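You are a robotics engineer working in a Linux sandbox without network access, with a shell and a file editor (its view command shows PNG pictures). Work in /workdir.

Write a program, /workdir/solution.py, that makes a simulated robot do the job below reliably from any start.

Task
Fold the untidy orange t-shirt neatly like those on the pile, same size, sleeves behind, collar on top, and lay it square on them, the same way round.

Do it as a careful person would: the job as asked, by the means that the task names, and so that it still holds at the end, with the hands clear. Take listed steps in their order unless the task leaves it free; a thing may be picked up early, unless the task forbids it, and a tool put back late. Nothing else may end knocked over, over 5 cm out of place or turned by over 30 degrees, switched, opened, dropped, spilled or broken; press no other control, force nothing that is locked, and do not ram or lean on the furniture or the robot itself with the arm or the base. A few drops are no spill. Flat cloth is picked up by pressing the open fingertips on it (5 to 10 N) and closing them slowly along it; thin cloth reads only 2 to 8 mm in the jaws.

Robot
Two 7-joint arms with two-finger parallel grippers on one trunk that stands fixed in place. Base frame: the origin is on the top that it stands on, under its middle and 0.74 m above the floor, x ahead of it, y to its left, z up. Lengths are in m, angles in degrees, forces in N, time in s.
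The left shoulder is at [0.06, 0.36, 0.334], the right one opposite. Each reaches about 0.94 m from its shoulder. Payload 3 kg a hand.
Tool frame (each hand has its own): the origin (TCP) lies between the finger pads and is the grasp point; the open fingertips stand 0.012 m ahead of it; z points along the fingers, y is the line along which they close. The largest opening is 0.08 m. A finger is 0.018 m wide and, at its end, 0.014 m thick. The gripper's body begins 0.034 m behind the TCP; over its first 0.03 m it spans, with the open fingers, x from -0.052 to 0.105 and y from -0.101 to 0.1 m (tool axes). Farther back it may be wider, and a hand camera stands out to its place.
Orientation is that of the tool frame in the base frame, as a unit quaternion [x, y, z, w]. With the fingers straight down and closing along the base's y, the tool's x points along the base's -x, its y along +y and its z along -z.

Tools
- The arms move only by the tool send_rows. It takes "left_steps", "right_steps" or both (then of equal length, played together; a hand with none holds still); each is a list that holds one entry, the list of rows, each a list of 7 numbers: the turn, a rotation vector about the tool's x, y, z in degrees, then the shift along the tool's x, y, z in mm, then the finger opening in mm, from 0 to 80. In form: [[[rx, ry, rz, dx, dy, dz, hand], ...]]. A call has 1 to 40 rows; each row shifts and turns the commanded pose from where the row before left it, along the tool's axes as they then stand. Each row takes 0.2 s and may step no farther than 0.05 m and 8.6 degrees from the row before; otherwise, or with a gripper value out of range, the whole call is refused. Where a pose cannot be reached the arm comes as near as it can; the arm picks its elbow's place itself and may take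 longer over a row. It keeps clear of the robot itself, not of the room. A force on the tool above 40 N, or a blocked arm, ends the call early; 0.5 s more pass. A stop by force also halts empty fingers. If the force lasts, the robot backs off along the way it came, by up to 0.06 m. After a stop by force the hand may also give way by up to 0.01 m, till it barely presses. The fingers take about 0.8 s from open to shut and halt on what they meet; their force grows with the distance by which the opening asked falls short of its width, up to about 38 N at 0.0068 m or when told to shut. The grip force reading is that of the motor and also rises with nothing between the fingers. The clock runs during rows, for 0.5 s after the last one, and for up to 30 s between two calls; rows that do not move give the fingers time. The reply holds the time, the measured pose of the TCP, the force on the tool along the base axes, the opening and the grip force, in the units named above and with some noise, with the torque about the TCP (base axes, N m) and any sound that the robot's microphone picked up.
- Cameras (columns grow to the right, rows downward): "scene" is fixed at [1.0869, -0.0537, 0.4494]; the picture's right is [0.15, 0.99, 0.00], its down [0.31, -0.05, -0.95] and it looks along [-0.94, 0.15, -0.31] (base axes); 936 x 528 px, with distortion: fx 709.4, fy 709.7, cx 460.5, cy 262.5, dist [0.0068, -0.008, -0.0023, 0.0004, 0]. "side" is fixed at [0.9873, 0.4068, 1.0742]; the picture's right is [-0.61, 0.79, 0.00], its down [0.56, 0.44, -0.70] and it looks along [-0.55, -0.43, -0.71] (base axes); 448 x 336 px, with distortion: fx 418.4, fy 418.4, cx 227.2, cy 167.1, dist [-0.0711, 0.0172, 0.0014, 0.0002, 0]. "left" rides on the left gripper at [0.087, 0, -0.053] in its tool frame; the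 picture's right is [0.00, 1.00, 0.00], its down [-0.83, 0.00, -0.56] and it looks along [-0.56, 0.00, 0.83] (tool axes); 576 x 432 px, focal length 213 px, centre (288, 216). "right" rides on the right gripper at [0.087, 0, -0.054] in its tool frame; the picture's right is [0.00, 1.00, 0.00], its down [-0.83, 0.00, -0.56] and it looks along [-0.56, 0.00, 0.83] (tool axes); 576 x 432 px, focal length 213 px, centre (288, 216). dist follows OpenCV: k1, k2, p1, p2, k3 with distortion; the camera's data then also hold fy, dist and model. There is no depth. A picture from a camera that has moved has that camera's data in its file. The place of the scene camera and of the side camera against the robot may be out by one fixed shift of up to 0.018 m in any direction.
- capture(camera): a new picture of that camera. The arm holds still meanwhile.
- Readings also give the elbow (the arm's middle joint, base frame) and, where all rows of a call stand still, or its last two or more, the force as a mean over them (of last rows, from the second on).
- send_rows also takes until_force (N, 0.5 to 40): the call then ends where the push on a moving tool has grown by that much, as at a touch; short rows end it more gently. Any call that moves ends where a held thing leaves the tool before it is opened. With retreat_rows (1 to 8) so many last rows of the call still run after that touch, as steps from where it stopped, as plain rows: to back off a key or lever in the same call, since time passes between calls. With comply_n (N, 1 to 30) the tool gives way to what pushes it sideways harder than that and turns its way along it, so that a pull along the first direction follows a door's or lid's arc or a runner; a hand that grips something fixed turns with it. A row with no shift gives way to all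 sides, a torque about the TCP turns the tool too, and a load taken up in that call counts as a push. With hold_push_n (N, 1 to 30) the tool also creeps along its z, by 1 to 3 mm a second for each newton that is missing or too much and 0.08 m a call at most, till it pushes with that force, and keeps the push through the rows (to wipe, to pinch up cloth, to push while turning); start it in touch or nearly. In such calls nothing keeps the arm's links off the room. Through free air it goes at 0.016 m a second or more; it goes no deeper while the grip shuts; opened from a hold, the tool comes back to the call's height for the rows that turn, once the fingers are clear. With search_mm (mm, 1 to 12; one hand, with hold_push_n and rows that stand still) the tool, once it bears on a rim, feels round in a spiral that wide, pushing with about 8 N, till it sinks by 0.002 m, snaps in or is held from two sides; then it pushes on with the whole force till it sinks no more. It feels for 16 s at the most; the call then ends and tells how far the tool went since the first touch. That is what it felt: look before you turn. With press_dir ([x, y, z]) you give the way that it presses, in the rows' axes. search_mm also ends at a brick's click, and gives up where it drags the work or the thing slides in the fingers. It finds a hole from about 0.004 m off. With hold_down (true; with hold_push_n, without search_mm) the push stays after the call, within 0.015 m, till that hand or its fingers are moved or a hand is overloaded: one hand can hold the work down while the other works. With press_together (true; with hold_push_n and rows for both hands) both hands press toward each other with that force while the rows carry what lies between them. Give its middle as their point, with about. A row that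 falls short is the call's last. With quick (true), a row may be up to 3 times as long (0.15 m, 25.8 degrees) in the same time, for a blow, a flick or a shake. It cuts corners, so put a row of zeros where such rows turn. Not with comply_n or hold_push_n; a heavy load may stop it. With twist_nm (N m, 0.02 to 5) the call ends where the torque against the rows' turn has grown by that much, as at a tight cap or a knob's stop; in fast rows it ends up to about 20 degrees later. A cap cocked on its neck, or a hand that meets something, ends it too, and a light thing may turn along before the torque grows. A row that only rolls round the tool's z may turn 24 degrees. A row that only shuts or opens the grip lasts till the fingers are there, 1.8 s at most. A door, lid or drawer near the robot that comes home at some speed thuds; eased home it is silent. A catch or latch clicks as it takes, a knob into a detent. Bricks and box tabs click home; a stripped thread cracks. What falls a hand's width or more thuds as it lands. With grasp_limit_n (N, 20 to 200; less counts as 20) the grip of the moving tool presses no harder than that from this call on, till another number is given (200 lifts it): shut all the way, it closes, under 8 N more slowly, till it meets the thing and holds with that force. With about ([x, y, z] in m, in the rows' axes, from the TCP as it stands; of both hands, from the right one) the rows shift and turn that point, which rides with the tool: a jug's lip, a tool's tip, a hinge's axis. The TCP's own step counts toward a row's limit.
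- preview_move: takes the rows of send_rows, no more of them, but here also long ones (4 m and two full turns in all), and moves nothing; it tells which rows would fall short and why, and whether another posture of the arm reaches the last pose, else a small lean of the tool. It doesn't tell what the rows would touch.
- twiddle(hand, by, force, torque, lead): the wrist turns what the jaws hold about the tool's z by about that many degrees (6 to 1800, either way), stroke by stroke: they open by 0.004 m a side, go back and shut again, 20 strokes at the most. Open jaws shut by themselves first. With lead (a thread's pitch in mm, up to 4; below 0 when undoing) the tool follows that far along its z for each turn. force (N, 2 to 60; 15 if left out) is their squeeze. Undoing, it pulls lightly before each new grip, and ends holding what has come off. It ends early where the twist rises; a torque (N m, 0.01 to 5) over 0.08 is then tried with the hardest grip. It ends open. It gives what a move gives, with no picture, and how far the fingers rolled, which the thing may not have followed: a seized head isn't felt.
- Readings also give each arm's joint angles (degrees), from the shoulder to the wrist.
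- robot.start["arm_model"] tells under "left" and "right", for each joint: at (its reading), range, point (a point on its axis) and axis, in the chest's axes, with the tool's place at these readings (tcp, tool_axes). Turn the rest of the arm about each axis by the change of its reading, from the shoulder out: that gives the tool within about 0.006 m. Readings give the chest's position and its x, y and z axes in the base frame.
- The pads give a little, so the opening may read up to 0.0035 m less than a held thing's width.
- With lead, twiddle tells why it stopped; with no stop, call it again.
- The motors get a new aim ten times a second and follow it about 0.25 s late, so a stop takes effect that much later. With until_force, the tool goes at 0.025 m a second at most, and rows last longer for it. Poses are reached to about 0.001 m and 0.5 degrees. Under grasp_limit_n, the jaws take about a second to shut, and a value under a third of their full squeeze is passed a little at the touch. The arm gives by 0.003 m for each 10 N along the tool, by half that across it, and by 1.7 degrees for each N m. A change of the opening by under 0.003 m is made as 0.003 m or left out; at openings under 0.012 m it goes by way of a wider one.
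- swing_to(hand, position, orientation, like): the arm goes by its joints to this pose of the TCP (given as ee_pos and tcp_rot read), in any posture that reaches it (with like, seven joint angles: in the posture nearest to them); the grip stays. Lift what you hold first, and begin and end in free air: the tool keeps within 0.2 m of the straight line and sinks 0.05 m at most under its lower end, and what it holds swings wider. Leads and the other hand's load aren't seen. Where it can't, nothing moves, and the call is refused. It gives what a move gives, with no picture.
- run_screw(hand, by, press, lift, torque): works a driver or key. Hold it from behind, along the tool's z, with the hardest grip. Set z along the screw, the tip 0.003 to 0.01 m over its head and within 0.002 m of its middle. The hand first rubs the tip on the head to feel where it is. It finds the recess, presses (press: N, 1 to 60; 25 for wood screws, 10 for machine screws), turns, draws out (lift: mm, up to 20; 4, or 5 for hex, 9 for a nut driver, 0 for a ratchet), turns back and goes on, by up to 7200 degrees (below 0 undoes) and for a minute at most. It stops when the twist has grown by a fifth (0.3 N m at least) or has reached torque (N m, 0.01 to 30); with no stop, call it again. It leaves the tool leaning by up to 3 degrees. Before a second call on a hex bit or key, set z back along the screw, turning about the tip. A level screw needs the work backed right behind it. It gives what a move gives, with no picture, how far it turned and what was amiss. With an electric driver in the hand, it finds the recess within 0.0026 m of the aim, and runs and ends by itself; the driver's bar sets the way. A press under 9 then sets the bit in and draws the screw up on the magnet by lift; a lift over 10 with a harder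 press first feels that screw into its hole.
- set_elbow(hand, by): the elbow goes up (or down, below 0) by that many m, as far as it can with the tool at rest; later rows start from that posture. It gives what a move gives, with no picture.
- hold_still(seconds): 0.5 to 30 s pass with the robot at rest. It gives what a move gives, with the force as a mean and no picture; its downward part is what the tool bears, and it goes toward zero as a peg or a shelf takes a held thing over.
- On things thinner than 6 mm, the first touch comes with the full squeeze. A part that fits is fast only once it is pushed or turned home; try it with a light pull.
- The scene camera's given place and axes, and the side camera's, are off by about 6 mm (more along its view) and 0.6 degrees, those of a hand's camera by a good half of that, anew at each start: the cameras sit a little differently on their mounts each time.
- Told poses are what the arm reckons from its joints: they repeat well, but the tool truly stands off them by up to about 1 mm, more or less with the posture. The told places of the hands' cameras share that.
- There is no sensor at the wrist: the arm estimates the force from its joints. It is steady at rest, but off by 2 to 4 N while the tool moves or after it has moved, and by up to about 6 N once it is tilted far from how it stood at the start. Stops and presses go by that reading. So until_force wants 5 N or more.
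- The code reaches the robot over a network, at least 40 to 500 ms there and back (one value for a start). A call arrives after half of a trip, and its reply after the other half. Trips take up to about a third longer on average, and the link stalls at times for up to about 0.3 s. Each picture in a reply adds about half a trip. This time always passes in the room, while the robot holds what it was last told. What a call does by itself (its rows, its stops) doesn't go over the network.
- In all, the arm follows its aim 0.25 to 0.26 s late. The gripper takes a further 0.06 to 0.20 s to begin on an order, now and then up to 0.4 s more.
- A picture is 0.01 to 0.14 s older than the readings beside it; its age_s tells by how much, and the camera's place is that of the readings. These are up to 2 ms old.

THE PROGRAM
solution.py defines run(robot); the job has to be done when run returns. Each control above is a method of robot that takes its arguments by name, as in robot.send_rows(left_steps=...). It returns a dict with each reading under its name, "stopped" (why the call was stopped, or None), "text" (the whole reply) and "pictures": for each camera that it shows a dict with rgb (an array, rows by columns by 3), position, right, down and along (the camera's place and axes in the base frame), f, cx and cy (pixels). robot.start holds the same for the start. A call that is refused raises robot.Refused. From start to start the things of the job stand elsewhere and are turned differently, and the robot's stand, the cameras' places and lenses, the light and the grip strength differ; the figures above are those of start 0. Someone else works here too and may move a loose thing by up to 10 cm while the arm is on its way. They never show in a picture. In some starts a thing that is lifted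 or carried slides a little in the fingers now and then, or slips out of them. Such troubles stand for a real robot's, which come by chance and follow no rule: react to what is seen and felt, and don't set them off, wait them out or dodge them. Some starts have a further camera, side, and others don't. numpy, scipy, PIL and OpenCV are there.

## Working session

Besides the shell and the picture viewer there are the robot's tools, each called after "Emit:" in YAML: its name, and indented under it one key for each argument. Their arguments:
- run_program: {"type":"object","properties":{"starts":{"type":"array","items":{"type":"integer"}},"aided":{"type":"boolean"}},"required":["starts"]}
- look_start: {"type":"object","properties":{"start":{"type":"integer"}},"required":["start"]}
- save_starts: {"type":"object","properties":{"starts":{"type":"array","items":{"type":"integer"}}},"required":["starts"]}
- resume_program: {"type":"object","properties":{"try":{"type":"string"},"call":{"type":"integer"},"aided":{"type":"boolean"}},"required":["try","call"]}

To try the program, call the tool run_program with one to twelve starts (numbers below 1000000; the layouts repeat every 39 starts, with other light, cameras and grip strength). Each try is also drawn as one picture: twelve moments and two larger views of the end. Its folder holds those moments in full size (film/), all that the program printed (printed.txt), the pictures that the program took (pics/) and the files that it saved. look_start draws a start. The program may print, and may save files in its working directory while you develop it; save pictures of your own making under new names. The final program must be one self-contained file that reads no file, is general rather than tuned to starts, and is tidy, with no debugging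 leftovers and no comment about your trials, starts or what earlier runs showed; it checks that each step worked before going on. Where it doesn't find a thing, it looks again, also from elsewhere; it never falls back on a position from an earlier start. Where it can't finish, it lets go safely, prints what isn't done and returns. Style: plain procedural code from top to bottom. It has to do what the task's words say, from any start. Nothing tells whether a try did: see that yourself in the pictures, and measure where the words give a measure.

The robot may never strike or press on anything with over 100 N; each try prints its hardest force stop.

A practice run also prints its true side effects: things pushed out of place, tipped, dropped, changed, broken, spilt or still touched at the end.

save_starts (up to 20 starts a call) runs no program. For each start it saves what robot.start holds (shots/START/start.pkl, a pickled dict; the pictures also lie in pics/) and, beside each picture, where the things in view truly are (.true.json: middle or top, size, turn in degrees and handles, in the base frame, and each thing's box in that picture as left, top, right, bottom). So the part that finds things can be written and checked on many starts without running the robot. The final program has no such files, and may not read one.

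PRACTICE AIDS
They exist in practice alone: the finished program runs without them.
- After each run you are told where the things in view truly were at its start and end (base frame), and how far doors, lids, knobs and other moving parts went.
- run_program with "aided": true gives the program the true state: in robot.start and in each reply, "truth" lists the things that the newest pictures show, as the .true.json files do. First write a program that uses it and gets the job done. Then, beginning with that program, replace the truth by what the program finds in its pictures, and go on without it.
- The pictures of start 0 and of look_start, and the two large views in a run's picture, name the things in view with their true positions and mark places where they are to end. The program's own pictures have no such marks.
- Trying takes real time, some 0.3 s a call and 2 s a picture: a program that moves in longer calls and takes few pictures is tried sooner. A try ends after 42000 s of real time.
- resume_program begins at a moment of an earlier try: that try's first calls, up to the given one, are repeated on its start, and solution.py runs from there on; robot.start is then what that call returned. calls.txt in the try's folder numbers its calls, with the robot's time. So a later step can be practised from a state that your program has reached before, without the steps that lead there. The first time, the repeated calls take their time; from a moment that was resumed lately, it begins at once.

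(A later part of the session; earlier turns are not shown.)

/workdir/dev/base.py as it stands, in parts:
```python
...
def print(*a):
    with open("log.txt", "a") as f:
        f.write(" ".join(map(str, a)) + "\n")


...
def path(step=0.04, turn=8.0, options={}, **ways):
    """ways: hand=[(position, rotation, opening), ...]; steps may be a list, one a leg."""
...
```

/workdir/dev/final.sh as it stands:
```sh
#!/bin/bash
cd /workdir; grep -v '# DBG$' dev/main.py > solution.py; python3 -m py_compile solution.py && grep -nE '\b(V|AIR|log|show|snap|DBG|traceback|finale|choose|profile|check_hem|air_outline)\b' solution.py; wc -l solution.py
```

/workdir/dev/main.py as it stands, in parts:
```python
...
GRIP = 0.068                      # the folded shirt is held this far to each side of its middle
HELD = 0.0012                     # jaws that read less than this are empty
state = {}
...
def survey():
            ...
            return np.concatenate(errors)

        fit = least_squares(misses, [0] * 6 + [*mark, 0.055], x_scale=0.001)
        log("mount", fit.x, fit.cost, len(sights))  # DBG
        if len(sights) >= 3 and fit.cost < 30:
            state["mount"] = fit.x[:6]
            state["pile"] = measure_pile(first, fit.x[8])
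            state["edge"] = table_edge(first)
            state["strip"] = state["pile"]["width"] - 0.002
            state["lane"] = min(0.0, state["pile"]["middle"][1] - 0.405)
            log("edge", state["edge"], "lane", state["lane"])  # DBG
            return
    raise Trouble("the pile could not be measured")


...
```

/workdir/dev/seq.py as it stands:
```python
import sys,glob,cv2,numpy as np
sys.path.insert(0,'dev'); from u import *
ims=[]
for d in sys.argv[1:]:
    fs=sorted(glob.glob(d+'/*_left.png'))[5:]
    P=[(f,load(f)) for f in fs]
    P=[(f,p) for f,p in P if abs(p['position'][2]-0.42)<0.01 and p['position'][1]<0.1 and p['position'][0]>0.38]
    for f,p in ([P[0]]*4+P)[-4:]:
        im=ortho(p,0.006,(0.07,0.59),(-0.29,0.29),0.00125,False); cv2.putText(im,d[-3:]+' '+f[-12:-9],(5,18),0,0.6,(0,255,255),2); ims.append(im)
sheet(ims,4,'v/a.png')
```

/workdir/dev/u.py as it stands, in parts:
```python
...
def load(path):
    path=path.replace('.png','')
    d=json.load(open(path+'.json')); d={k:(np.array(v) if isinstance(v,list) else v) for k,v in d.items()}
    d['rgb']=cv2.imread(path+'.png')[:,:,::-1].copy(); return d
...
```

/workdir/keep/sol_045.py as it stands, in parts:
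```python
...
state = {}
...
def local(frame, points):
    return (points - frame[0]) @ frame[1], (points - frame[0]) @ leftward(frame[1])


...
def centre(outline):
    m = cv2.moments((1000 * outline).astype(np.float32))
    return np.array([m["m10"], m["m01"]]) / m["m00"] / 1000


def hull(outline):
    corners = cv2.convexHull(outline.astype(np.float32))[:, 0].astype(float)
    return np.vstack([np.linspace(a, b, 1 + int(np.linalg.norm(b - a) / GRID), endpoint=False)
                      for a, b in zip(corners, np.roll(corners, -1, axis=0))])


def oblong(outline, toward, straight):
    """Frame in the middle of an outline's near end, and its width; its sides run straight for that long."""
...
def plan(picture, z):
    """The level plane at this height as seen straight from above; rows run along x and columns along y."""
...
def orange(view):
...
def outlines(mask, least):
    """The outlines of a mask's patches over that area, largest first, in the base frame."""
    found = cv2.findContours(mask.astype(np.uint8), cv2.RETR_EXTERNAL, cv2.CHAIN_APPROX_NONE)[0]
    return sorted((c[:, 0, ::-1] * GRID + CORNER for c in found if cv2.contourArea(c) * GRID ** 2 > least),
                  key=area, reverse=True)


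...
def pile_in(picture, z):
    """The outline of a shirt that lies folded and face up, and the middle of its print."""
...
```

View /workdir/v/a.png

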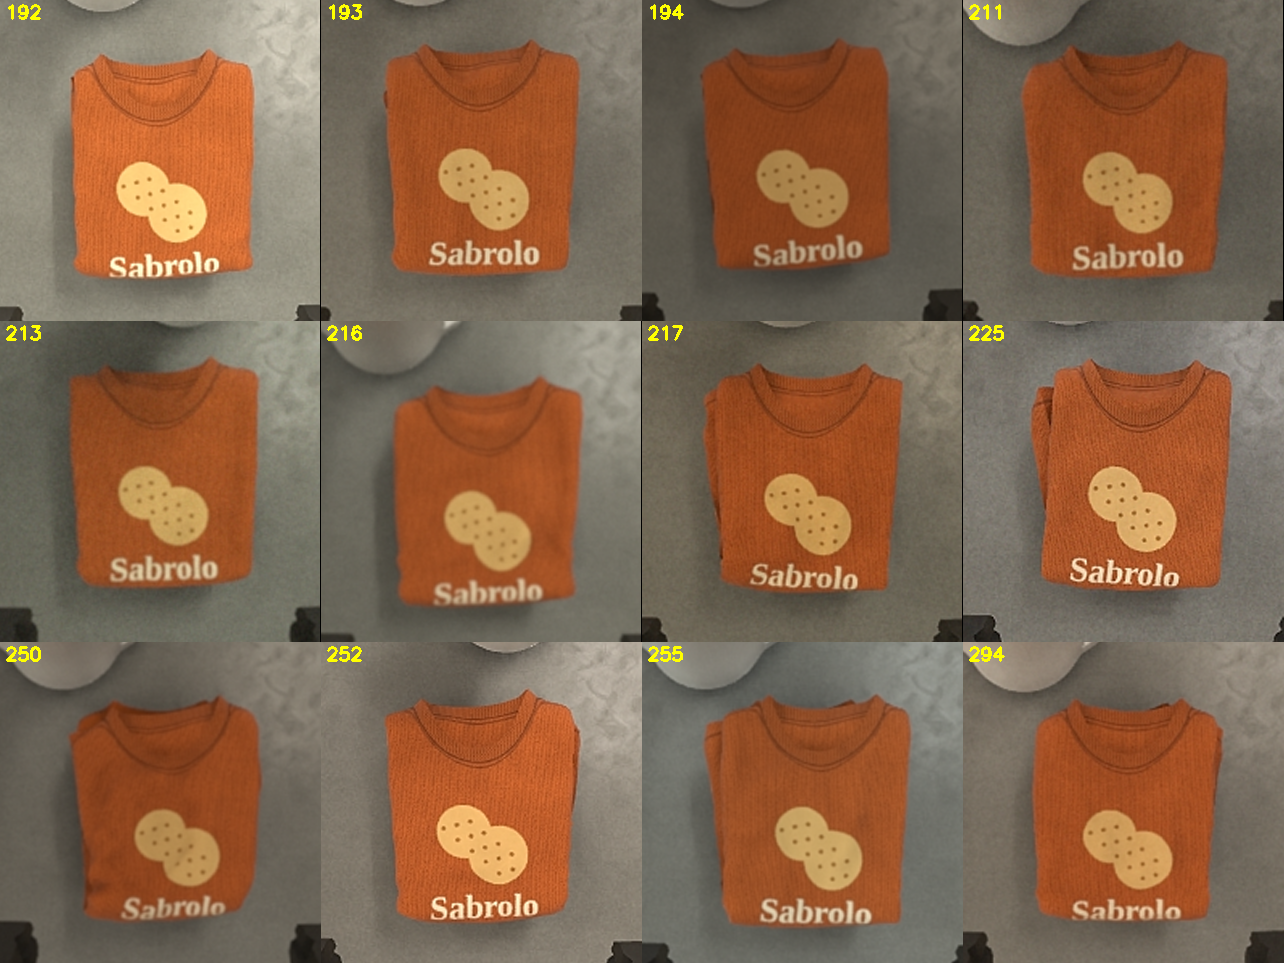

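```bash
cd /workdir; cat dev/meas.py; cat > dev/wid.py <<'E'
import sys,glob,cv2,numpy as np,importlib.util
sys.path.insert(0,'dev'); from u import *
spec=importlib.util.spec_from_file_location('S','keep/sol_045.py'); S=importlib.util.module_from_spec(spec); spec.loader.exec_module(S)
S.state['mount']=np.zeros(6)
def shirt(p,z):
    v=S.plan(p,z); f=S.outlines(S.orange(v),0.025)
    return min(f,key=lambda c:np.linalg.norm(S.centre(c)-[0.3,0]))
def prof(o,fr,bands):
    s,t=S.local(fr,o); r=[]
    for a,b in bands:
        m=(s>a)&(s<b); r+= [t[m].min(),t[m].max()] if m.any() else [np.nan]*2
    return 1000*np.array(r)
rows=[]
for d in sys.argv[1:]:
    fs=sorted(glob.glob(d+'/*_left.png')); A=[(f,load(f)) for f in fs]
    P=[p for f,p in A[5:] if abs(p['position'][2]-0.42)<0.01 and p['position'][1]<0.1 and p['position'][0]>0.38]
    strip=[p for p in P if p['position'][0]<0.41][-1]; pk=P[-1]
    o=shirt(strip,0.006); fr,w=S.oblong(o,[1,0],0.34)
    a=prof(o,fr,[(0.0,0.05),(0.18,0.24),(0.33,0.42)])
    o2=shirt(pk,0.016); fr2,w2=S.oblong(o2,[1,0],0.14)
    b=prof(o2,fr2,[(0.0,0.05),(0.15,0.25)])
    o3,m=S.pile_in(A[-1][1],0.075); o0,m0=S.pile_in(A[1][1] if S.pile_in(A[1][1],0.052) else A[2][1],0.052)
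    fp,wp=S.oblong(S.hull(o0),S.centre(o0)-m0,0.17)
    c=prof(o3,fp,[(-0.02,0.05),(0.14,0.25)])
    r=np.r_[a,b,c]; rows.append(r)
    print(d[-3:],'L%2d'%(int(d[-3:])%39),'strip hem %4.0f %3.0f mid %4.0f %3.0f sh %4.0f %3.0f | pk fold %4.0f %3.0f far %4.0f %3.0f | end fold %4.0f %3.0f far %4.0f %3.0f'%tuple(r),' W',np.round(r[1::2]-r[::2]).astype(int))
R=np.array(rows); print('mean',np.nanmean(R,0).round(1)); print('sd',np.nanstd(R,0).round(1)); W=R[:,1::2]-R[:,::2]; print('W',np.nanmean(W,0).round(1),np.nanstd(W,0).round(1)); print(np.corrcoef(W.T)[-1].round(2))
E
python3 dev/wid.py keep/045/* keep/046/* keep/047/* keep/048/*
```

```text
# end state of unaided tries, from the program's last picture (mm, in the pile's frame)
import sys,glob,numpy as np,cv2
sys.path.insert(0,'/workdir/dev'); from replay import *
for d in sorted(sum((glob.glob(a+'/*') for a in sys.argv[1:]),[])):
    try:
        g,P=surveyed(d,'/workdir/keep/sol_042.py'); st=g['state']; pile=st['pile']
        o,m=g['pile_in'](P[-1],pile['top']+0.016); s,t=g['local'](pile['frame'],o)
        fr,w=g['oblong'](g['hull'](o),pile['frame'][1],0.17)
        # how far anything stands beyond the shirt's own median side lines
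        s2,t2=g['local'](fr,o)
        print(d[-7:],'over: fold %3d collar %3d +y %3d -y %3d | size %3d x %3d (pile %3d x %3d) turn %4.1f out %2d print aside %3d'%(
          -1000*s.min(),1000*(s.max()-pile['length']),1000*(-t.min()-pile['width']/2),1000*(t.max()-pile['width']/2),1000*np.ptp(t),1000*np.ptp(s),1000*pile['width'],1000*pile['length'],
          (g['heading'](fr[1])-g['heading'](pile['frame'][1])+180)%360-180, 1000*(np.abs(t2).max()-w/2), 1000*g['local']((pile['mark'],pile['frame'][1]),m)[1]))
    except Exception as e: print(d,'-',type(e).__name__)
168 L12 strip hem  -84  84 mid  -88  87 sh  -84  85 | pk fold  -88  89 far  -89  82 | end fold  -90  82 far  -87  93  W [168 175 168 177 170 172 180]
169 L13 strip hem  -87  88 mid  -89  87 sh  -83  85 | pk fold  -89  89 far  -89  88 | end fold  -92  81 far  -94  91  W [175 176 168 178 178 173 185]
170 L14 strip hem  -84  87 mid  -86  85 sh  -84  84 | pk fold  -90  88 far  -86  85 | end fold  -88  84 far  -89  98  W [171 171 168 178 171 173 187]
171 L15 strip hem  -80  83 mid  -87  87 sh  -86  85 | pk fold  -88  89 far  -85  82 | end fold  -90  83 far  -91  96  W [162 173 172 177 167 173 187]
172 L16 strip hem  -85  89 mid  -92  89 sh  -89  87 | pk fold  -91  92 far  -88  81 | end fold  -91  88 far  -93  97  W [174 181 177 183 169 179 190]
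173 L17 strip hem  -86  85 mid  -89  87 sh  -85  87 | pk fold  -88  88 far  -86  89 | end fold  -87  86 far  -90  93  W [171 176 172 176 174 172 183]
174 L18 strip hem  -88  86 mid  -91  91 sh  -91  89 | pk fold  -92  89 far  -89  90 | end fold  -88  86 far  -94 103  W [174 181 180 180 179 174 197]
175 L19 strip hem  -88  87 mid  -88  88 sh  -91  86 | pk fold  -91  92 far  -91  86 | end fold  -91  85 far -102  93  W [175 176 176 182 177 176 195]
176 L20 strip hem  -86  87 mid  -88  88 sh  -87  87 | pk fold  -88  88 far  -86  85 | end fold  -93  81 far -103  90  W [172 177 174 175 170 174 193]
177 L21 strip hem  -89  87 mid  -92  92 sh  -88  90 | pk fold  -93  92 far  -81  94 | end fold  -94  89 far -111 101  W [176 184 179 185 175 184 212]
178 L22 strip hem  -85  82 mid  -88  88 sh  -88  88 | pk fold  -89  91 far  -88  83 | end fold  -92  83 far -102  90  W [167 177 176 179 170 175 192]
179 L23 strip hem  -85  88 mid  -88  88 sh  -86  90 | pk fold  -88  87 far  -81  90 | end fold  -86  86 far  -88  97  W [173 176 175 174 170 172 185]
180 L24 strip hem  -77  84 mid  -85  84 sh  -83  82 | pk fold  -89  87 far  -79  89 | end fold  -89  82 far  -93  90  W [161 169 165 176 168 171 183]
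181 L25 strip hem  -87  88 mid  -89  88 sh  -86  88 | pk fold  -88  90 far  -88  85 | end fold  -92  83 far  -95  93  W [175 177 174 178 173 175 188]
182 L26 strip hem  -82  83 mid  -88  87 sh  -88  87 | pk fold  -89  92 far  -86  87 | end fold  -89  84 far  -97  91  W [165 175 175 180 172 173 188]
183 L27 strip hem  -85  87 mid  -89  88 sh  -87  88 | pk fold  -91  92 far  -85  86 | end fold  -92  90 far  -91  93  W [172 177 175 182 171 182 183]
184 L28 strip hem  -82  88 mid  -87  87 sh  -87  87 | pk fold  -87  87 far  -85  91 | end fold  -89  83 far  -99  93  W [170 174 174 175 176 172 192]
185 L29 strip hem  -82  85 mid  -88  86 sh  -86  85 | pk fold  -90  88 far  -82  86 | end fold  -85  88 far  -93  88  W [166 173 170 177 167 173 181]
186 L30 strip hem -102  92 mid  -93  90 sh  -89  91 | pk fold  -90  93 far  -92  91 | end fold  -95  91 far  -99 102  W [194 183 180 183 183 186 201]
187 L31 strip hem  -85  88 mid  -86  85 sh  -82  84 | pk fold  -86  88 far  -84  89 | end fold  -88  83 far  -94  98  W [173 171 166 173 172 171 192]
188 L32 strip hem  -87  89 mid  -90  88 sh  -83  88 | pk fold  -89  89 far  -87  88 | end fold  -91  85 far  -95  97  W [176 178 172 178 175 176 192]
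189 L33 strip hem  -88  87 mid  -91  88 sh  -87  87 | pk fold  -90  91 far  -83  88 | end fold  -89  89 far  -97 100  W [176 178 174 181 172 178 197]
190 L34 strip hem  -84  87 mid  -88  87 sh  -87  85 | pk fold  -92  90 far  -82  89 | end fold  -88  89 far -102  88  W [171 176 172 181 170 177 190]
191 L35 strip hem  -91  88 mid  -91  90 sh  -90  88 | pk fold  -93  92 far  -90  85 | end fold  -90  93 far  -97  97  W [179 182 178 185 176 183 194]
156 L 0 strip hem  -85  81 mid  -91  89 sh  -86  87 | pk fold  -91  90 far  -88  85 | end fold  -90  87 far  -97  90  W [167 179 173 180 172 177 187]
157 L 1 strip hem  -83  81 mid  -88  88 sh  -87  88 | pk fold  -90  88 far  -85  87 | end fold  -89  89 far  -95 102  W [164 177 175 177 171 178 197]
158 L 2 strip hem  -85  86 mid  -88  84 sh  -85  86 | pk fold  -86  90 far  -84  86 | end fold  -91  82 far -100  83  W [171 172 171 177 170 173 183]
159 L 3 strip hem  -83  83 mid  -86  85 sh  -84  84 | pk fold  -87  89 far  -84  86 | end fold  -88  81 far -101  87  W [166 171 167 176 170 169 188]
160 L 4 strip hem  -84  86 mid  -85  84 sh  -82  84 | pk fold  -86  85 far  -83  85 | end fold  -85  82 far  -93  92  W [171 170 166 170 167 167 185]
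161 L 5 strip hem  -83  84 mid  -88  87 sh  -88  86 | pk fold  -91  88 far  -84  91 | end fold  -92  85 far  -96  89  W [168 176 174 179 174 177 185]
162 L 6 strip hem  -87  88 mid  -88  87 sh  -85  85 | pk fold  -88  88 far  -90  87 | end fold  -86  84 far  -93  89  W [175 175 170 177 176 170 182]
163 L 7 strip hem  -87  89 mid  -89  89 sh  -89  87 | pk fold  -90  91 far  -87  92 | end fold  -89  87 far  -95  95  W [176 178 176 180 178 175 190]
164 L 8 strip hem  -84  93 mid  -91  90 sh  -89  90 | pk fold  -95  93 far  -88  91 | end fold  -91  91 far  -92 106  W [177 181 179 188 178 182 198]
165 L 9 strip hem  -82  78 mid  -86  86 sh  -86  86 | pk fold  -87  88 far  -84  81 | end fold  -89  85 far  -91  94  W [160 173 172 175 166 174 184]
166 L10 strip hem  -81  82 mid  -87  88 sh  -87  88 | pk fold  -88  88 far  -86  83 | end fold  -89  84 far  -98  89  W [163 175 174 176 169 173 187]
167 L11 strip hem  -86  85 mid  -89  88 sh  -86  86 | pk fold  -91  91 far  -87  88 | end fold  -90  85 far  -91  93  W [171 177 172 182 175 175 184]
192 L36 strip hem  -85  89 mid  -89  88 sh  -86  87 | pk fold  -91  94 far  -87  84 | end fold  -89  89 far  -91  90  W [174 177 173 185 171 178 181]
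193 L37 strip hem  -84  88 mid  -89  88 sh  -89  87 | pk fold  -89  88 far  -87  93 | end fold  -89  89 far -100  95  W [172 177 176 176 179 178 195]
194 L38 strip hem  -82  87 mid  -88  88 sh  -87  87 | pk fold  -89  91 far  -88  84 | end fold  -90  86 far  -91  96  W [169 176 174 180 172 176 187]
211 L16 strip hem  -90  87 mid  -93  94 sh  -93  92 | pk fold  -94  96 far  -93  86 | end fold  -91  96 far -106 101  W [178 186 185 190 179 188 207]
213 L18 strip hem  -87  87 mid  -91  90 sh  -91  89 | pk fold  -91  92 far  -91  86 | end fold  -93  82 far  -97  90  W [174 182 179 183 176 175 187]
216 L21 strip hem  -86  86 mid  -89  90 sh  -88  88 | pk fold  -91  94 far  -87  82 | end fold  -89  88 far  -99  89  W [172 179 176 184 168 177 189]
217 L22 strip hem  -88  87 mid  -88  88 sh  -87  86 | pk fold  -89  89 far  -87  89 | end fold  -87  83 far  -99 100  W [175 176 173 177 176 170 199]
225 L30 strip hem  -89  90 mid  -91  89 sh  -86  89 | pk fold  -91  93 far  -88  92 | end fold  -92  89 far -101  99  W [180 180 175 184 180 181 200]
250 L16 strip hem  -74  85 mid  -84  88 sh  -83  87 | pk fold  -86  87 far  -75  78 | end fold  -93  80 far  -98  91  W [158 171 169 174 153 173 190]
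252 L18 strip hem  -89  91 mid  -89  88 sh  -87  88 | pk fold  -91  90 far  -91  91 | end fold  -90  85 far  -98  98  W [180 177 175 181 182 174 196]
255 L21 strip hem  -90  90 mid  -91  90 sh  -91  90 | pk fold  -92  92 far  -89  93 | end fold  -93  88 far -102 103  W [180 181 181 184 182 181 205]
294 L21 strip hem  -82  85 mid  -88  90 sh  -88  86 | pk fold  -92  89 far  -79  87 | end fold  -87  89 far -102  88  W [167 178 175 181 166 176 190]
mean [-85.3  86.5 -88.7  88.  -86.8  87.  -89.6  89.8 -86.   86.8 -89.9  85.8
 -96.3  94.2]
sd [4.1 2.9 2.  1.9 2.5 2.  2.1 2.3 3.6 3.5 2.3 3.4 4.9 5.1]
W [171.8 176.6 173.8 179.4 172.8 175.7 190.5] [6.2 3.7 4.1 4.1 5.3 4.4 7. ]
[0.53 0.65 0.65 0.5  0.5  0.62 1.  ]
```

```bash
cd /workdir; python3 dev/seq.py keep/048/211 keep/048/255 keep/048/250 keep/048/294; cp v/a.png v/c.png; sed -n 1,400p keep/048/294/calls.txt | awk '{printf "%s:%s:%s ", $1,$2,$4}'
```

```text
1:0.1:preview_move 2:2.6:send_rows 3:2.7:capture 4:3.1:preview_move 5:5.6:send_rows 6:5.8:capture 7:6.0:preview_move 8:8.7:send_rows 9:8.9:capture 10:9.1:preview_move 11:12.0:send_rows 12:12.2:capture 13:12.8:preview_move 14:15.5:send_rows 15:15.6:capture 16:18.2:swing_to 17:21.3:swing_to 18:21.5:preview_move 19:21.6:preview_move 20:23.8:send_rows 21:24.0:capture 22:25.2:send_rows 23:26.3:send_rows 24:29.6:send_rows 25:29.7:preview_move 26:34.5:send_rows 27:34.7:capture 28:37.4:swing_to 29:40.4:swing_to 30:40.6:preview_move 31:42.9:send_rows 32:43.1:capture 33:44.3:send_rows 34:45.4:send_rows 35:48.7:send_rows 36:48.9:preview_move 37:53.5:send_rows 38:53.7:capture 39:56.4:swing_to 40:59.4:swing_to 41:59.6:preview_move 42:61.9:send_rows 43:62.1:capture 44:63.3:send_rows 45:64.8:send_rows 46:67.3:send_rows 47:68.5:send_rows 48:73.0:send_rows 49:80.2:send_rows 50:82.7:send_rows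 51:82.9:preview_move 52:86.0:send_rows 53:86.1:capture 54:89.8:send_rows 55:91.2:send_rows 56:95.1:send_rows 57:95.3:preview_move 58:98.3:send_rows 59:98.5:capture 60:102.4:send_rows 61:102.6:preview_move 62:105.3:send_rows 63:105.5:capture 64:106.8:send_rows 65:108.3:send_rows 66:110.6:send_rows 67:113.8:send_rows 68:116.9:send_rows 69:119.4:send_rows 70:119.5:preview_move 71:123.3:send_rows 72:123.5:capture 73:127.3:send_rows 74:127.4:preview_move 75:129.9:send_rows 76:130.1:capture 77:131.3:send_rows 78:132.8:send_rows 79:139.7:send_rows 80:142.7:send_rows 81:145.8:send_rows 82:148.3:send_rows 83:148.4:preview_move 84:151.9:send_rows 85:152.1:capture 86:155.2:swing_to 87:157.4:swing_to 88:157.6:preview_move 89:159.1:send_rows 90:159.2:capture 91:160.6:send_rows 92:162.1:send_rows 93:164.4:send_rows 94:166.1:send_rows 95:169.3:send_rows 96:172.6:send_rows 97:172.8:preview_move 98:176.2:send_rows 99:176.4:capture 100:176.8:preview_move 101:180.4:send_rows 102:180.6:capture 103:184.4:swing_to 104:187.0:swing_to 105:187.1:preview_move 106:188.5:send_rows 107:188.7:capture 108:190.1:send_rows 109:191.6:send_rows 110:192.9:send_rows 111:194.5:send_rows 112:200.5:send_rows 113:205.7:send_rows 114:209.5:send_rows 115:212.3:send_rows 116:215.6:send_rows 117:224.3:send_rows 118:232.9:send_rows 119:234.4:send_rows 120:235.5:send_rows 121:235.6:preview_move 122:239.0:send_rows 123:239.1:capture 124:239.4:preview_move 125:241.6:send_rows 126:241.8:capture 
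```

View /workdir/v/c.png

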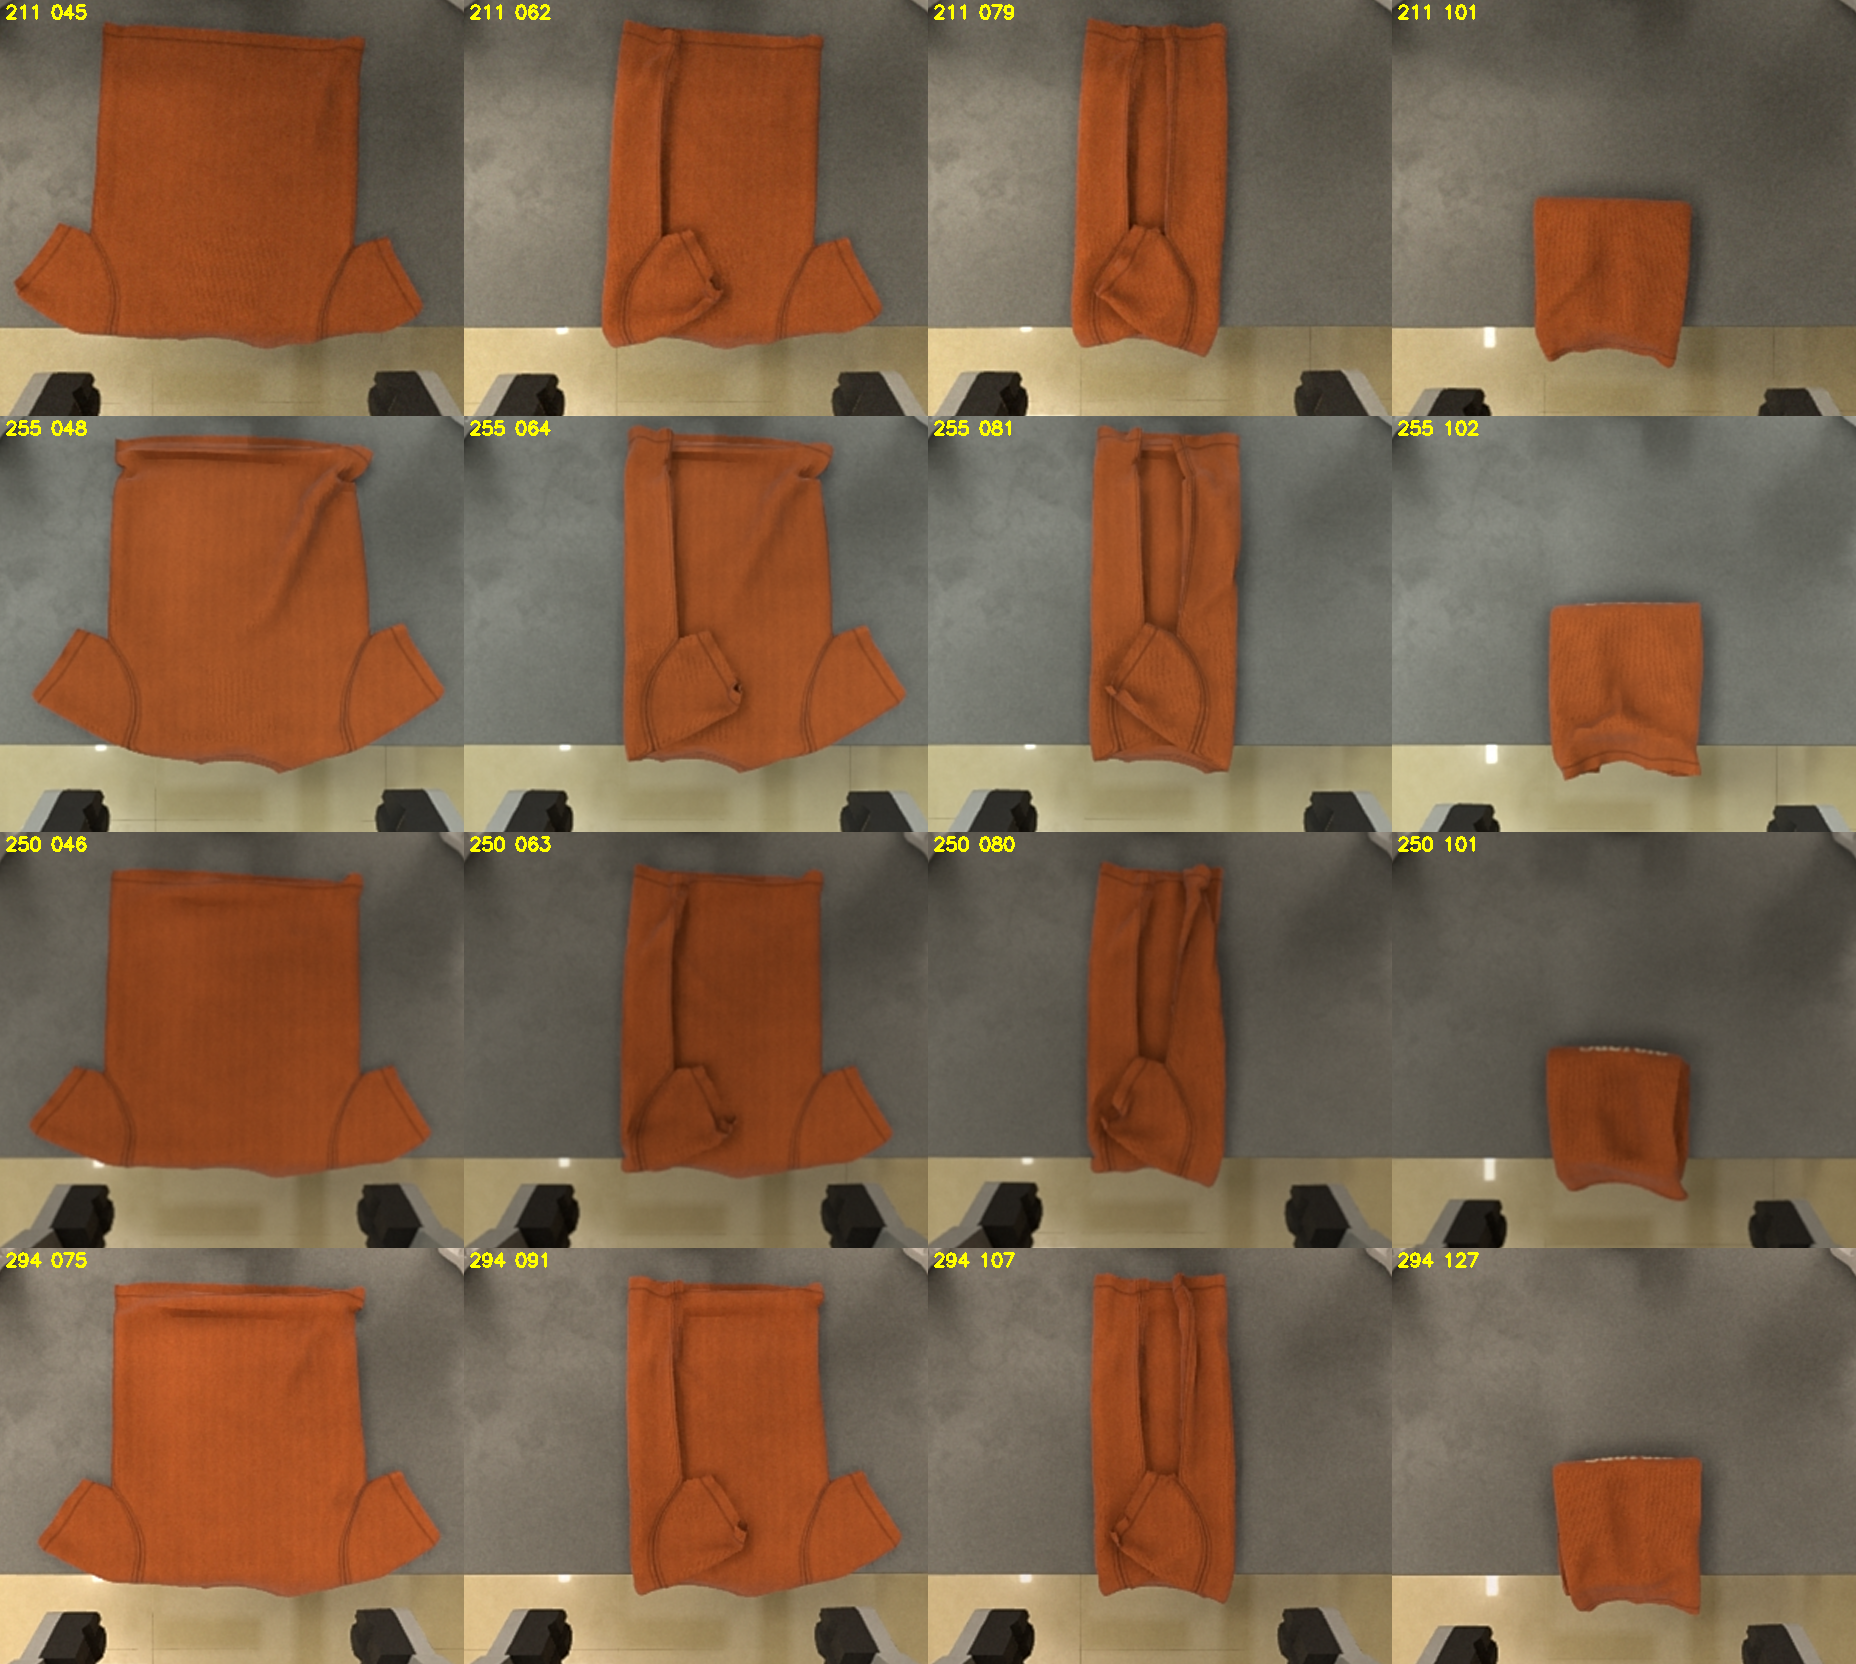

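```bash
cd /workdir; python3 - <<'E'
s=open('dev/main.py').read()
s=s.replace('''state["strip"] = state["pile"]["width"] - 0.002''','''state["strip"] = state["pile"]["width"] - SLACK''')
s=s.replace('''HELD = 0.0012 ''','''SLACK = 0.009                     # it is folded this much narrower than the pile, as loose folds spread
HELD = 0.0012 ''',1)
open('dev/main.py','w').write(s)
E
dev/final.sh; diff keep/sol_045.py solution.py; cp solution.py keep/sol_049.py; cp dev/main.py keep/main_049.py; sed -n 12,26p solution.py
```

```text
712 solution.py
21a22
> SLACK = 0.009                     # it is folded this much narrower than the pile, as loose folds spread
423c424
<             state["strip"] = state["pile"]["width"] - 0.002
---
>             state["strip"] = state["pile"]["width"] - SLACK

SIDE = {"left": 1, "right": -1}
OTHER = {"left": "right", "right": "left"}
ROOM = 0.229                      # least distance from shoulder to wrist that the elbow allows with ease
CAMERA = [0.087, 0, -0.053]       # a hand's camera in its tool frame
CORNER = np.array([0.0, -0.48])   # corner of the plan views
GRID = 0.001                      # their pixel
BODY, LENGTH, SPAN = 0.32, 0.44, 0.25   # the flat shirt's width, length and reach of a sleeve from its middle
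HEM = np.array([0.115, 0.007])    # the flat shirt's hem is to lie here, where both arms reach round the robot's post
GRIP = 0.068                      # the folded shirt is held this far to each side of its middle
SLACK = 0.009                     # it is folded this much narrower than the pile, as loose folds spread
HELD = 0.0012                     # jaws that read less than this are empty
state = {}
```

Emit:
run_program:
  starts: [274,281,287,289,291,295,303,306,310,328,333,372]

```text
start 274: the program ran to its end; ended at 216 s after 103 calls; force stops 0; side effects: none; picture: runs/049_start274/film.png
truly, at the start (base frame, m): orange t-shirt middle [0.314, -0.012, 0.006], its own corners (two of the hem, then the upper outer ends) [[0.293, -0.071, 0.013], [0.231, 0.245, 0.013], [0.293, -0.032, 0.017], [0.395, -0.023, 0.021]], the middle of its top edge [0.266, -0.193, 0.002], 60% lying open; folded orange t-shirt middle [0.323, 0.432, 0.052], turned 90.0 degrees; folded orange t-shirt middle [0.31, 0.433, 0.031], turned 91.0 degrees; folded orange t-shirt middle [0.319, 0.43, 0.01], turned 89.0 degrees
truly, at the end (base frame, m): orange t-shirt middle [0.329, 0.435, 0.074], its own corners (two of the hem, then the upper outer ends) [[0.232, 0.405, 0.072], [0.223, 0.481, 0.07], [0.289, 0.377, 0.071], [0.299, 0.5, 0.078]], the middle of its top edge [0.217, 0.424, 0.065], 26% lying open; folded orange t-shirt middle [0.323, 0.432, 0.052], turned 90.0 degrees; folded orange t-shirt middle [0.31, 0.433, 0.031], turned 91.0 degrees; folded orange t-shirt middle [0.319, 0.43, 0.01], turned 89.0 degrees
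The shirt lies folded on the pile.

start 281: the program ran to its end; ended at 211 s after 103 calls; force stops 0; side effects: none; picture: runs/049_start281/film.png
truly, at the start (base frame, m): orange t-shirt middle [0.221, -0.012, 0.006], its own corners (two of the hem, then the upper outer ends) [[0.191, -0.066, 0.013], [0.183, 0.255, 0.013], [0.197, -0.028, 0.017], [0.299, -0.036, 0.021]], the middle of its top edge [0.144, -0.183, 0.002], 60% lying open; folded orange t-shirt middle [0.323, 0.432, 0.052], turned 90.0 degrees; folded orange t-shirt middle [0.31, 0.433, 0.031], turned 91.0 degrees; folded orange t-shirt middle [0.319, 0.43, 0.01], turned 89.0 degrees
truly, at the end (base frame, m): orange t-shirt middle [0.331, 0.433, 0.075], its own corners (two of the hem, then the upper outer ends) [[0.244, 0.401, 0.076], [0.245, 0.468, 0.073], [0.301, 0.372, 0.071], [0.303, 0.499, 0.087]], the middle of its top edge [0.216, 0.417, 0.064], 25% lying open; folded orange t-shirt middle [0.323, 0.432, 0.052], turned 90.0 degrees; folded orange t-shirt middle [0.31, 0.433, 0.031], turned 91.0 degrees; folded orange t-shirt middle [0.319, 0.43, 0.01], turned 89.0 degrees
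The shirt lies folded on the pile.

start 287: the program ran to its end; ended at 229 s after 105 calls; force stops 0; side effects: none; picture: runs/049_start287/film.png
truly, at the start (base frame, m): orange t-shirt middle [0.312, -0.024, 0.006], its own corners (two of the hem, then the upper outer ends) [[0.279, -0.076, 0.013], [0.291, 0.245, 0.013], [0.288, -0.039, 0.017], [0.389, -0.053, 0.021]], the middle of its top edge [0.225, -0.189, 0.002], 60% lying open; folded orange t-shirt middle [0.323, 0.432, 0.052], turned 90.0 degrees
truly, at the end (base frame, m): orange t-shirt middle [0.339, 0.43, 0.074], its own corners (two of the hem, then the upper outer ends) [[0.248, 0.417, 0.078], [0.223, 0.46, 0.071], [0.308, 0.362, 0.07], [0.312, 0.467, 0.075]], the middle of its top edge [0.227, 0.422, 0.069], 25% lying open; folded orange t-shirt middle [0.323, 0.432, 0.052], turned 90.0 degrees; folded orange t-shirt middle [0.31, 0.433, 0.031], turned 91.0 degrees; folded orange t-shirt middle [0.319, 0.43, 0.01], turned 89.0 degrees
The shirt lies folded on the pile.

start 289: the program ran to its end; ended at 204 s after 103 calls; force stops 0; side effects: none; picture: runs/049_start289/film.png
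truly, at the start (base frame, m): orange t-shirt middle [0.239, 0.05, 0.006], its own corners (two of the hem, then the upper outer ends) [[0.203, -0.001, 0.013], [0.232, 0.32, 0.013], [0.214, 0.036, 0.017], [0.315, 0.017, 0.021]], the middle of its top edge [0.144, -0.111, 0.002], 60% lying open; folded orange t-shirt middle [0.273, 0.482, 0.052], turned 90.0 degrees; folded orange t-shirt middle [0.26, 0.483, 0.031], turned 91.0 degrees; folded orange t-shirt middle [0.269, 0.48, 0.01], turned 89.0 degrees
truly, at the end (base frame, m): orange t-shirt middle [0.293, 0.484, 0.074], its own corners (two of the hem, then the upper outer ends) [[0.194, 0.442, 0.075], [0.184, 0.504, 0.075], [0.259, 0.431, 0.071], [0.26, 0.543, 0.076]], the middle of its top edge [0.178, 0.486, 0.079], 26% lying open; folded orange t-shirt middle [0.273, 0.482, 0.052], turned 90.0 degrees; folded orange t-shirt middle [0.26, 0.483, 0.031], turned 91.0 degrees; folded orange t-shirt middle [0.269, 0.48, 0.01], turned 89.0 degrees
The shirt lies folded on the pile.

start 291: the program ran to its end; ended at 190 s after 97 calls; force stops 0; side effects: none; picture: runs/049_start291/film.png
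truly, at the start (base frame, m): orange t-shirt middle [0.305, -0.117, 0.006], its own corners (two of the hem, then the upper outer ends) [[0.292, -0.178, 0.013], [0.187, 0.126, 0.013], [0.287, -0.14, 0.017], [0.387, -0.117, 0.021]], the middle of its top edge [0.283, -0.303, 0.002], 60% lying open; folded orange t-shirt middle [0.323, 0.332, 0.052], turned 90.0 degrees; folded orange t-shirt middle [0.31, 0.333, 0.031], turned 91.0 degrees; folded orange t-shirt middle [0.319, 0.33, 0.01], turned 89.0 degrees
truly, at the end (base frame, m): orange t-shirt middle [0.328, 0.331, 0.073], its own corners (two of the hem, then the upper outer ends) [[0.229, 0.29, 0.068], [0.226, 0.366, 0.066], [0.295, 0.274, 0.072], [0.291, 0.372, 0.075]], the middle of its top edge [0.214, 0.325, 0.064], 26% lying open; folded orange t-shirt middle [0.323, 0.332, 0.052], turned 90.0 degrees; folded orange t-shirt middle [0.31, 0.333, 0.031], turned 91.0 degrees; folded orange t-shirt middle [0.319, 0.33, 0.01], turned 89.0 degrees
The shirt lies folded on the pile.

start 295: the program ran to its end; ended at 220 s after 103 calls; force stops 0; side effects: none; picture: runs/049_start295/film.png
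truly, at the start (base frame, m): orange t-shirt middle [0.275, -0.073, 0.006], its own corners (two of the hem, then the upper outer ends) [[0.265, -0.134, 0.013], [0.148, 0.166, 0.013], [0.258, -0.096, 0.017], [0.357, -0.069, 0.021]], the middle of its top edge [0.261, -0.26, 0.002], 60% lying open; folded orange t-shirt middle [0.323, 0.382, 0.052], turned 90.0 degrees; folded orange t-shirt middle [0.31, 0.383, 0.031], turned 91.0 degrees; folded orange t-shirt middle [0.319, 0.38, 0.01], turned 89.0 degrees
truly, at the end (base frame, m): orange t-shirt middle [0.329, 0.383, 0.074], its own corners (two of the hem, then the upper outer ends) [[0.231, 0.327, 0.067], [0.228, 0.418, 0.072], [0.284, 0.33, 0.071], [0.301, 0.438, 0.076]], the middle of its top edge [0.216, 0.377, 0.064], 27% lying open; folded orange t-shirt middle [0.323, 0.382, 0.052], turned 90.0 degrees; folded orange t-shirt middle [0.31, 0.383, 0.031], turned 91.0 degrees; folded orange t-shirt middle [0.319, 0.38, 0.01], turned 89.0 degrees
The shirt lies folded on the pile.

start 303: the program ran to its end; ended at 221 s after 103 calls; force stops 0; side effects: none; picture: runs/049_start303/film.png
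truly, at the start (base frame, m): orange t-shirt middle [0.326, 0.023, 0.006], its own corners (two of the hem, then the upper outer ends) [[0.301, -0.034, 0.013], [0.265, 0.286, 0.013], [0.304, 0.004, 0.017], [0.406, 0.005, 0.021]], the middle of its top edge [0.264, -0.154, 0.002], 60% lying open; folded orange t-shirt middle [0.323, 0.432, 0.052], turned 90.0 degrees; folded orange t-shirt middle [0.31, 0.433, 0.031], turned 91.0 degrees; folded orange t-shirt middle [0.319, 0.43, 0.01], turned 89.0 degrees
truly, at the end (base frame, m): orange t-shirt middle [0.332, 0.432, 0.074], its own corners (two of the hem, then the upper outer ends) [[0.227, 0.398, 0.068], [0.241, 0.471, 0.079], [0.302, 0.38, 0.071], [0.304, 0.498, 0.077]], the middle of its top edge [0.222, 0.421, 0.066], 27% lying open; folded orange t-shirt middle [0.323, 0.432, 0.052], turned 90.0 degrees; folded orange t-shirt middle [0.31, 0.433, 0.031], turned 91.0 degrees; folded orange t-shirt middle [0.319, 0.43, 0.01], turned 89.0 degrees
The shirt lies folded on the pile.

start 306: the program ran to its end; ended at 201 s after 103 calls; force stops 0; side effects: none; picture: runs/049_start306/film.png
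truly, at the start (base frame, m): orange t-shirt middle [0.307, 0.033, 0.006], its own corners (two of the hem, then the upper outer ends) [[0.281, -0.023, 0.013], [0.248, 0.297, 0.013], [0.285, 0.015, 0.017], [0.387, 0.015, 0.021]], the middle of its top edge [0.243, -0.143, 0.002], 60% lying open; folded orange t-shirt middle [0.323, 0.432, 0.052], turned 90.0 degrees; folded orange t-shirt middle [0.31, 0.433, 0.031], turned 91.0 degrees; folded orange t-shirt middle [0.319, 0.43, 0.01], turned 89.0 degrees
truly, at the end (base frame, m): orange t-shirt middle [0.329, 0.433, 0.073], its own corners (two of the hem, then the upper outer ends) [[0.223, 0.378, 0.069], [0.218, 0.491, 0.067], [0.313, 0.375, 0.071], [0.305, 0.478, 0.075]], the middle of its top edge [0.219, 0.441, 0.066], 27% lying open; folded orange t-shirt middle [0.323, 0.432, 0.052], turned 90.0 degrees; folded orange t-shirt middle [0.31, 0.433, 0.031], turned 91.0 degrees; folded orange t-shirt middle [0.319, 0.43, 0.01], turned 89.0 degrees
The shirt lies folded on the pile.

start 310: the program ran to its end; ended at 198 s after 103 calls; force stops 0; side effects: none; picture: runs/049_start310/film.png
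truly, at the start (base frame, m): orange t-shirt middle [0.311, 0.019, 0.006], its own corners (two of the hem, then the upper outer ends) [[0.29, -0.04, 0.013], [0.232, 0.277, 0.013], [0.291, -0.001, 0.017], [0.393, 0.007, 0.021]], the middle of its top edge [0.262, -0.162, 0.002], 61% lying open; folded orange t-shirt middle [0.323, 0.432, 0.052], turned 90.0 degrees; folded orange t-shirt middle [0.31, 0.433, 0.031], turned 91.0 degrees; folded orange t-shirt middle [0.319, 0.43, 0.01], turned 89.0 degrees
truly, at the end (base frame, m): orange t-shirt middle [0.334, 0.433, 0.074], its own corners (two of the hem, then the upper outer ends) [[0.233, 0.393, 0.069], [0.226, 0.476, 0.068], [0.303, 0.381, 0.071], [0.307, 0.499, 0.076]], the middle of its top edge [0.222, 0.421, 0.067], 27% lying open; folded orange t-shirt middle [0.323, 0.432, 0.052], turned 90.0 degrees; folded orange t-shirt middle [0.31, 0.433, 0.031], turned 91.0 degrees; folded orange t-shirt middle [0.319, 0.43, 0.01], turned 89.0 degrees
The shirt lies folded on the pile.

start 328: the program ran to its end; ended at 192 s after 103 calls; force stops 0; side effects: none; picture: runs/049_start328/film.png
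truly, at the start (base frame, m): orange t-shirt middle [0.239, 0.05, 0.006], its own corners (two of the hem, then the upper outer ends) [[0.203, -0.001, 0.013], [0.232, 0.32, 0.013], [0.214, 0.036, 0.017], [0.315, 0.017, 0.021]], the middle of its top edge [0.144, -0.111, 0.002], 60% lying open; folded orange t-shirt middle [0.273, 0.482, 0.052], turned 90.0 degrees; folded orange t-shirt middle [0.26, 0.483, 0.031], turned 91.0 degrees; folded orange t-shirt middle [0.269, 0.48, 0.01], turned 89.0 degrees
truly, at the end (base frame, m): orange t-shirt middle [0.288, 0.48, 0.074], its own corners (two of the hem, then the upper outer ends) [[0.199, 0.462, 0.072], [0.204, 0.506, 0.081], [0.25, 0.43, 0.071], [0.242, 0.522, 0.076]], the middle of its top edge [0.174, 0.478, 0.064], 27% lying open; folded orange t-shirt middle [0.273, 0.482, 0.052], turned 90.0 degrees; folded orange t-shirt middle [0.26, 0.483, 0.031], turned 91.0 degrees; folded orange t-shirt middle [0.269, 0.48, 0.01], turned 89.0 degrees
The shirt lies folded on the pile.

start 333: the program ran to its end; ended at 228 s after 105 calls; force stops 0; side effects: none; picture: runs/049_start333/film.png
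truly, at the start (base frame, m): orange t-shirt middle [0.225, 0.024, 0.006], its own corners (two of the hem, then the upper outer ends) [[0.222, -0.038, 0.013], [0.073, 0.247, 0.013], [0.211, -0.001, 0.017], [0.306, 0.037, 0.021]], the middle of its top edge [0.231, -0.163, 0.002], 60% lying open; folded orange t-shirt middle [0.273, 0.482, 0.052], turned 90.0 degrees; folded orange t-shirt middle [0.26, 0.483, 0.031], turned 91.0 degrees; folded orange t-shirt middle [0.269, 0.48, 0.01], turned 89.0 degrees
truly, at the end (base frame, m): orange t-shirt middle [0.286, 0.487, 0.074], its own corners (two of the hem, then the upper outer ends) [[0.195, 0.458, 0.068], [0.204, 0.529, 0.066], [0.238, 0.439, 0.072], [0.235, 0.518, 0.083]], the middle of its top edge [0.171, 0.496, 0.064], 28% lying open; folded orange t-shirt middle [0.273, 0.482, 0.052], turned 90.0 degrees; folded orange t-shirt middle [0.26, 0.483, 0.031], turned 91.0 degrees; folded orange t-shirt middle [0.269, 0.48, 0.01], turned 89.0 degrees
The shirt lies folded on the pile.

start 372: the program ran to its end; ended at 239 s after 117 calls; force stops 0; side effects: none; picture: runs/049_start372/film.png
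truly, at the start (base frame, m): orange t-shirt middle [0.225, 0.024, 0.006], its own corners (two of the hem, then the upper outer ends) [[0.222, -0.038, 0.013], [0.073, 0.247, 0.013], [0.211, -0.001, 0.017], [0.306, 0.037, 0.021]], the middle of its top edge [0.231, -0.163, 0.002], 60% lying open; folded orange t-shirt middle [0.273, 0.482, 0.052], turned 90.0 degrees; folded orange t-shirt middle [0.26, 0.483, 0.031], turned 91.0 degrees; folded orange t-shirt middle [0.269, 0.48, 0.01], turned 89.0 degrees
truly, at the end (base frame, m): orange t-shirt middle [0.286, 0.483, 0.073], its own corners (two of the hem, then the upper outer ends) [[0.199, 0.463, 0.073], [0.186, 0.526, 0.068], [0.257, 0.423, 0.071], [0.241, 0.534, 0.076]], the middle of its top edge [0.17, 0.492, 0.064], 28% lying open; folded orange t-shirt middle [0.273, 0.482, 0.052], turned 90.0 degrees; folded orange t-shirt middle [0.26, 0.483, 0.031], turned 91.0 degrees; folded orange t-shirt middle [0.269, 0.48, 0.01], turned 89.0 degrees
Pinching again: a pose is out of reach
The shirt lies folded on the pile.
```

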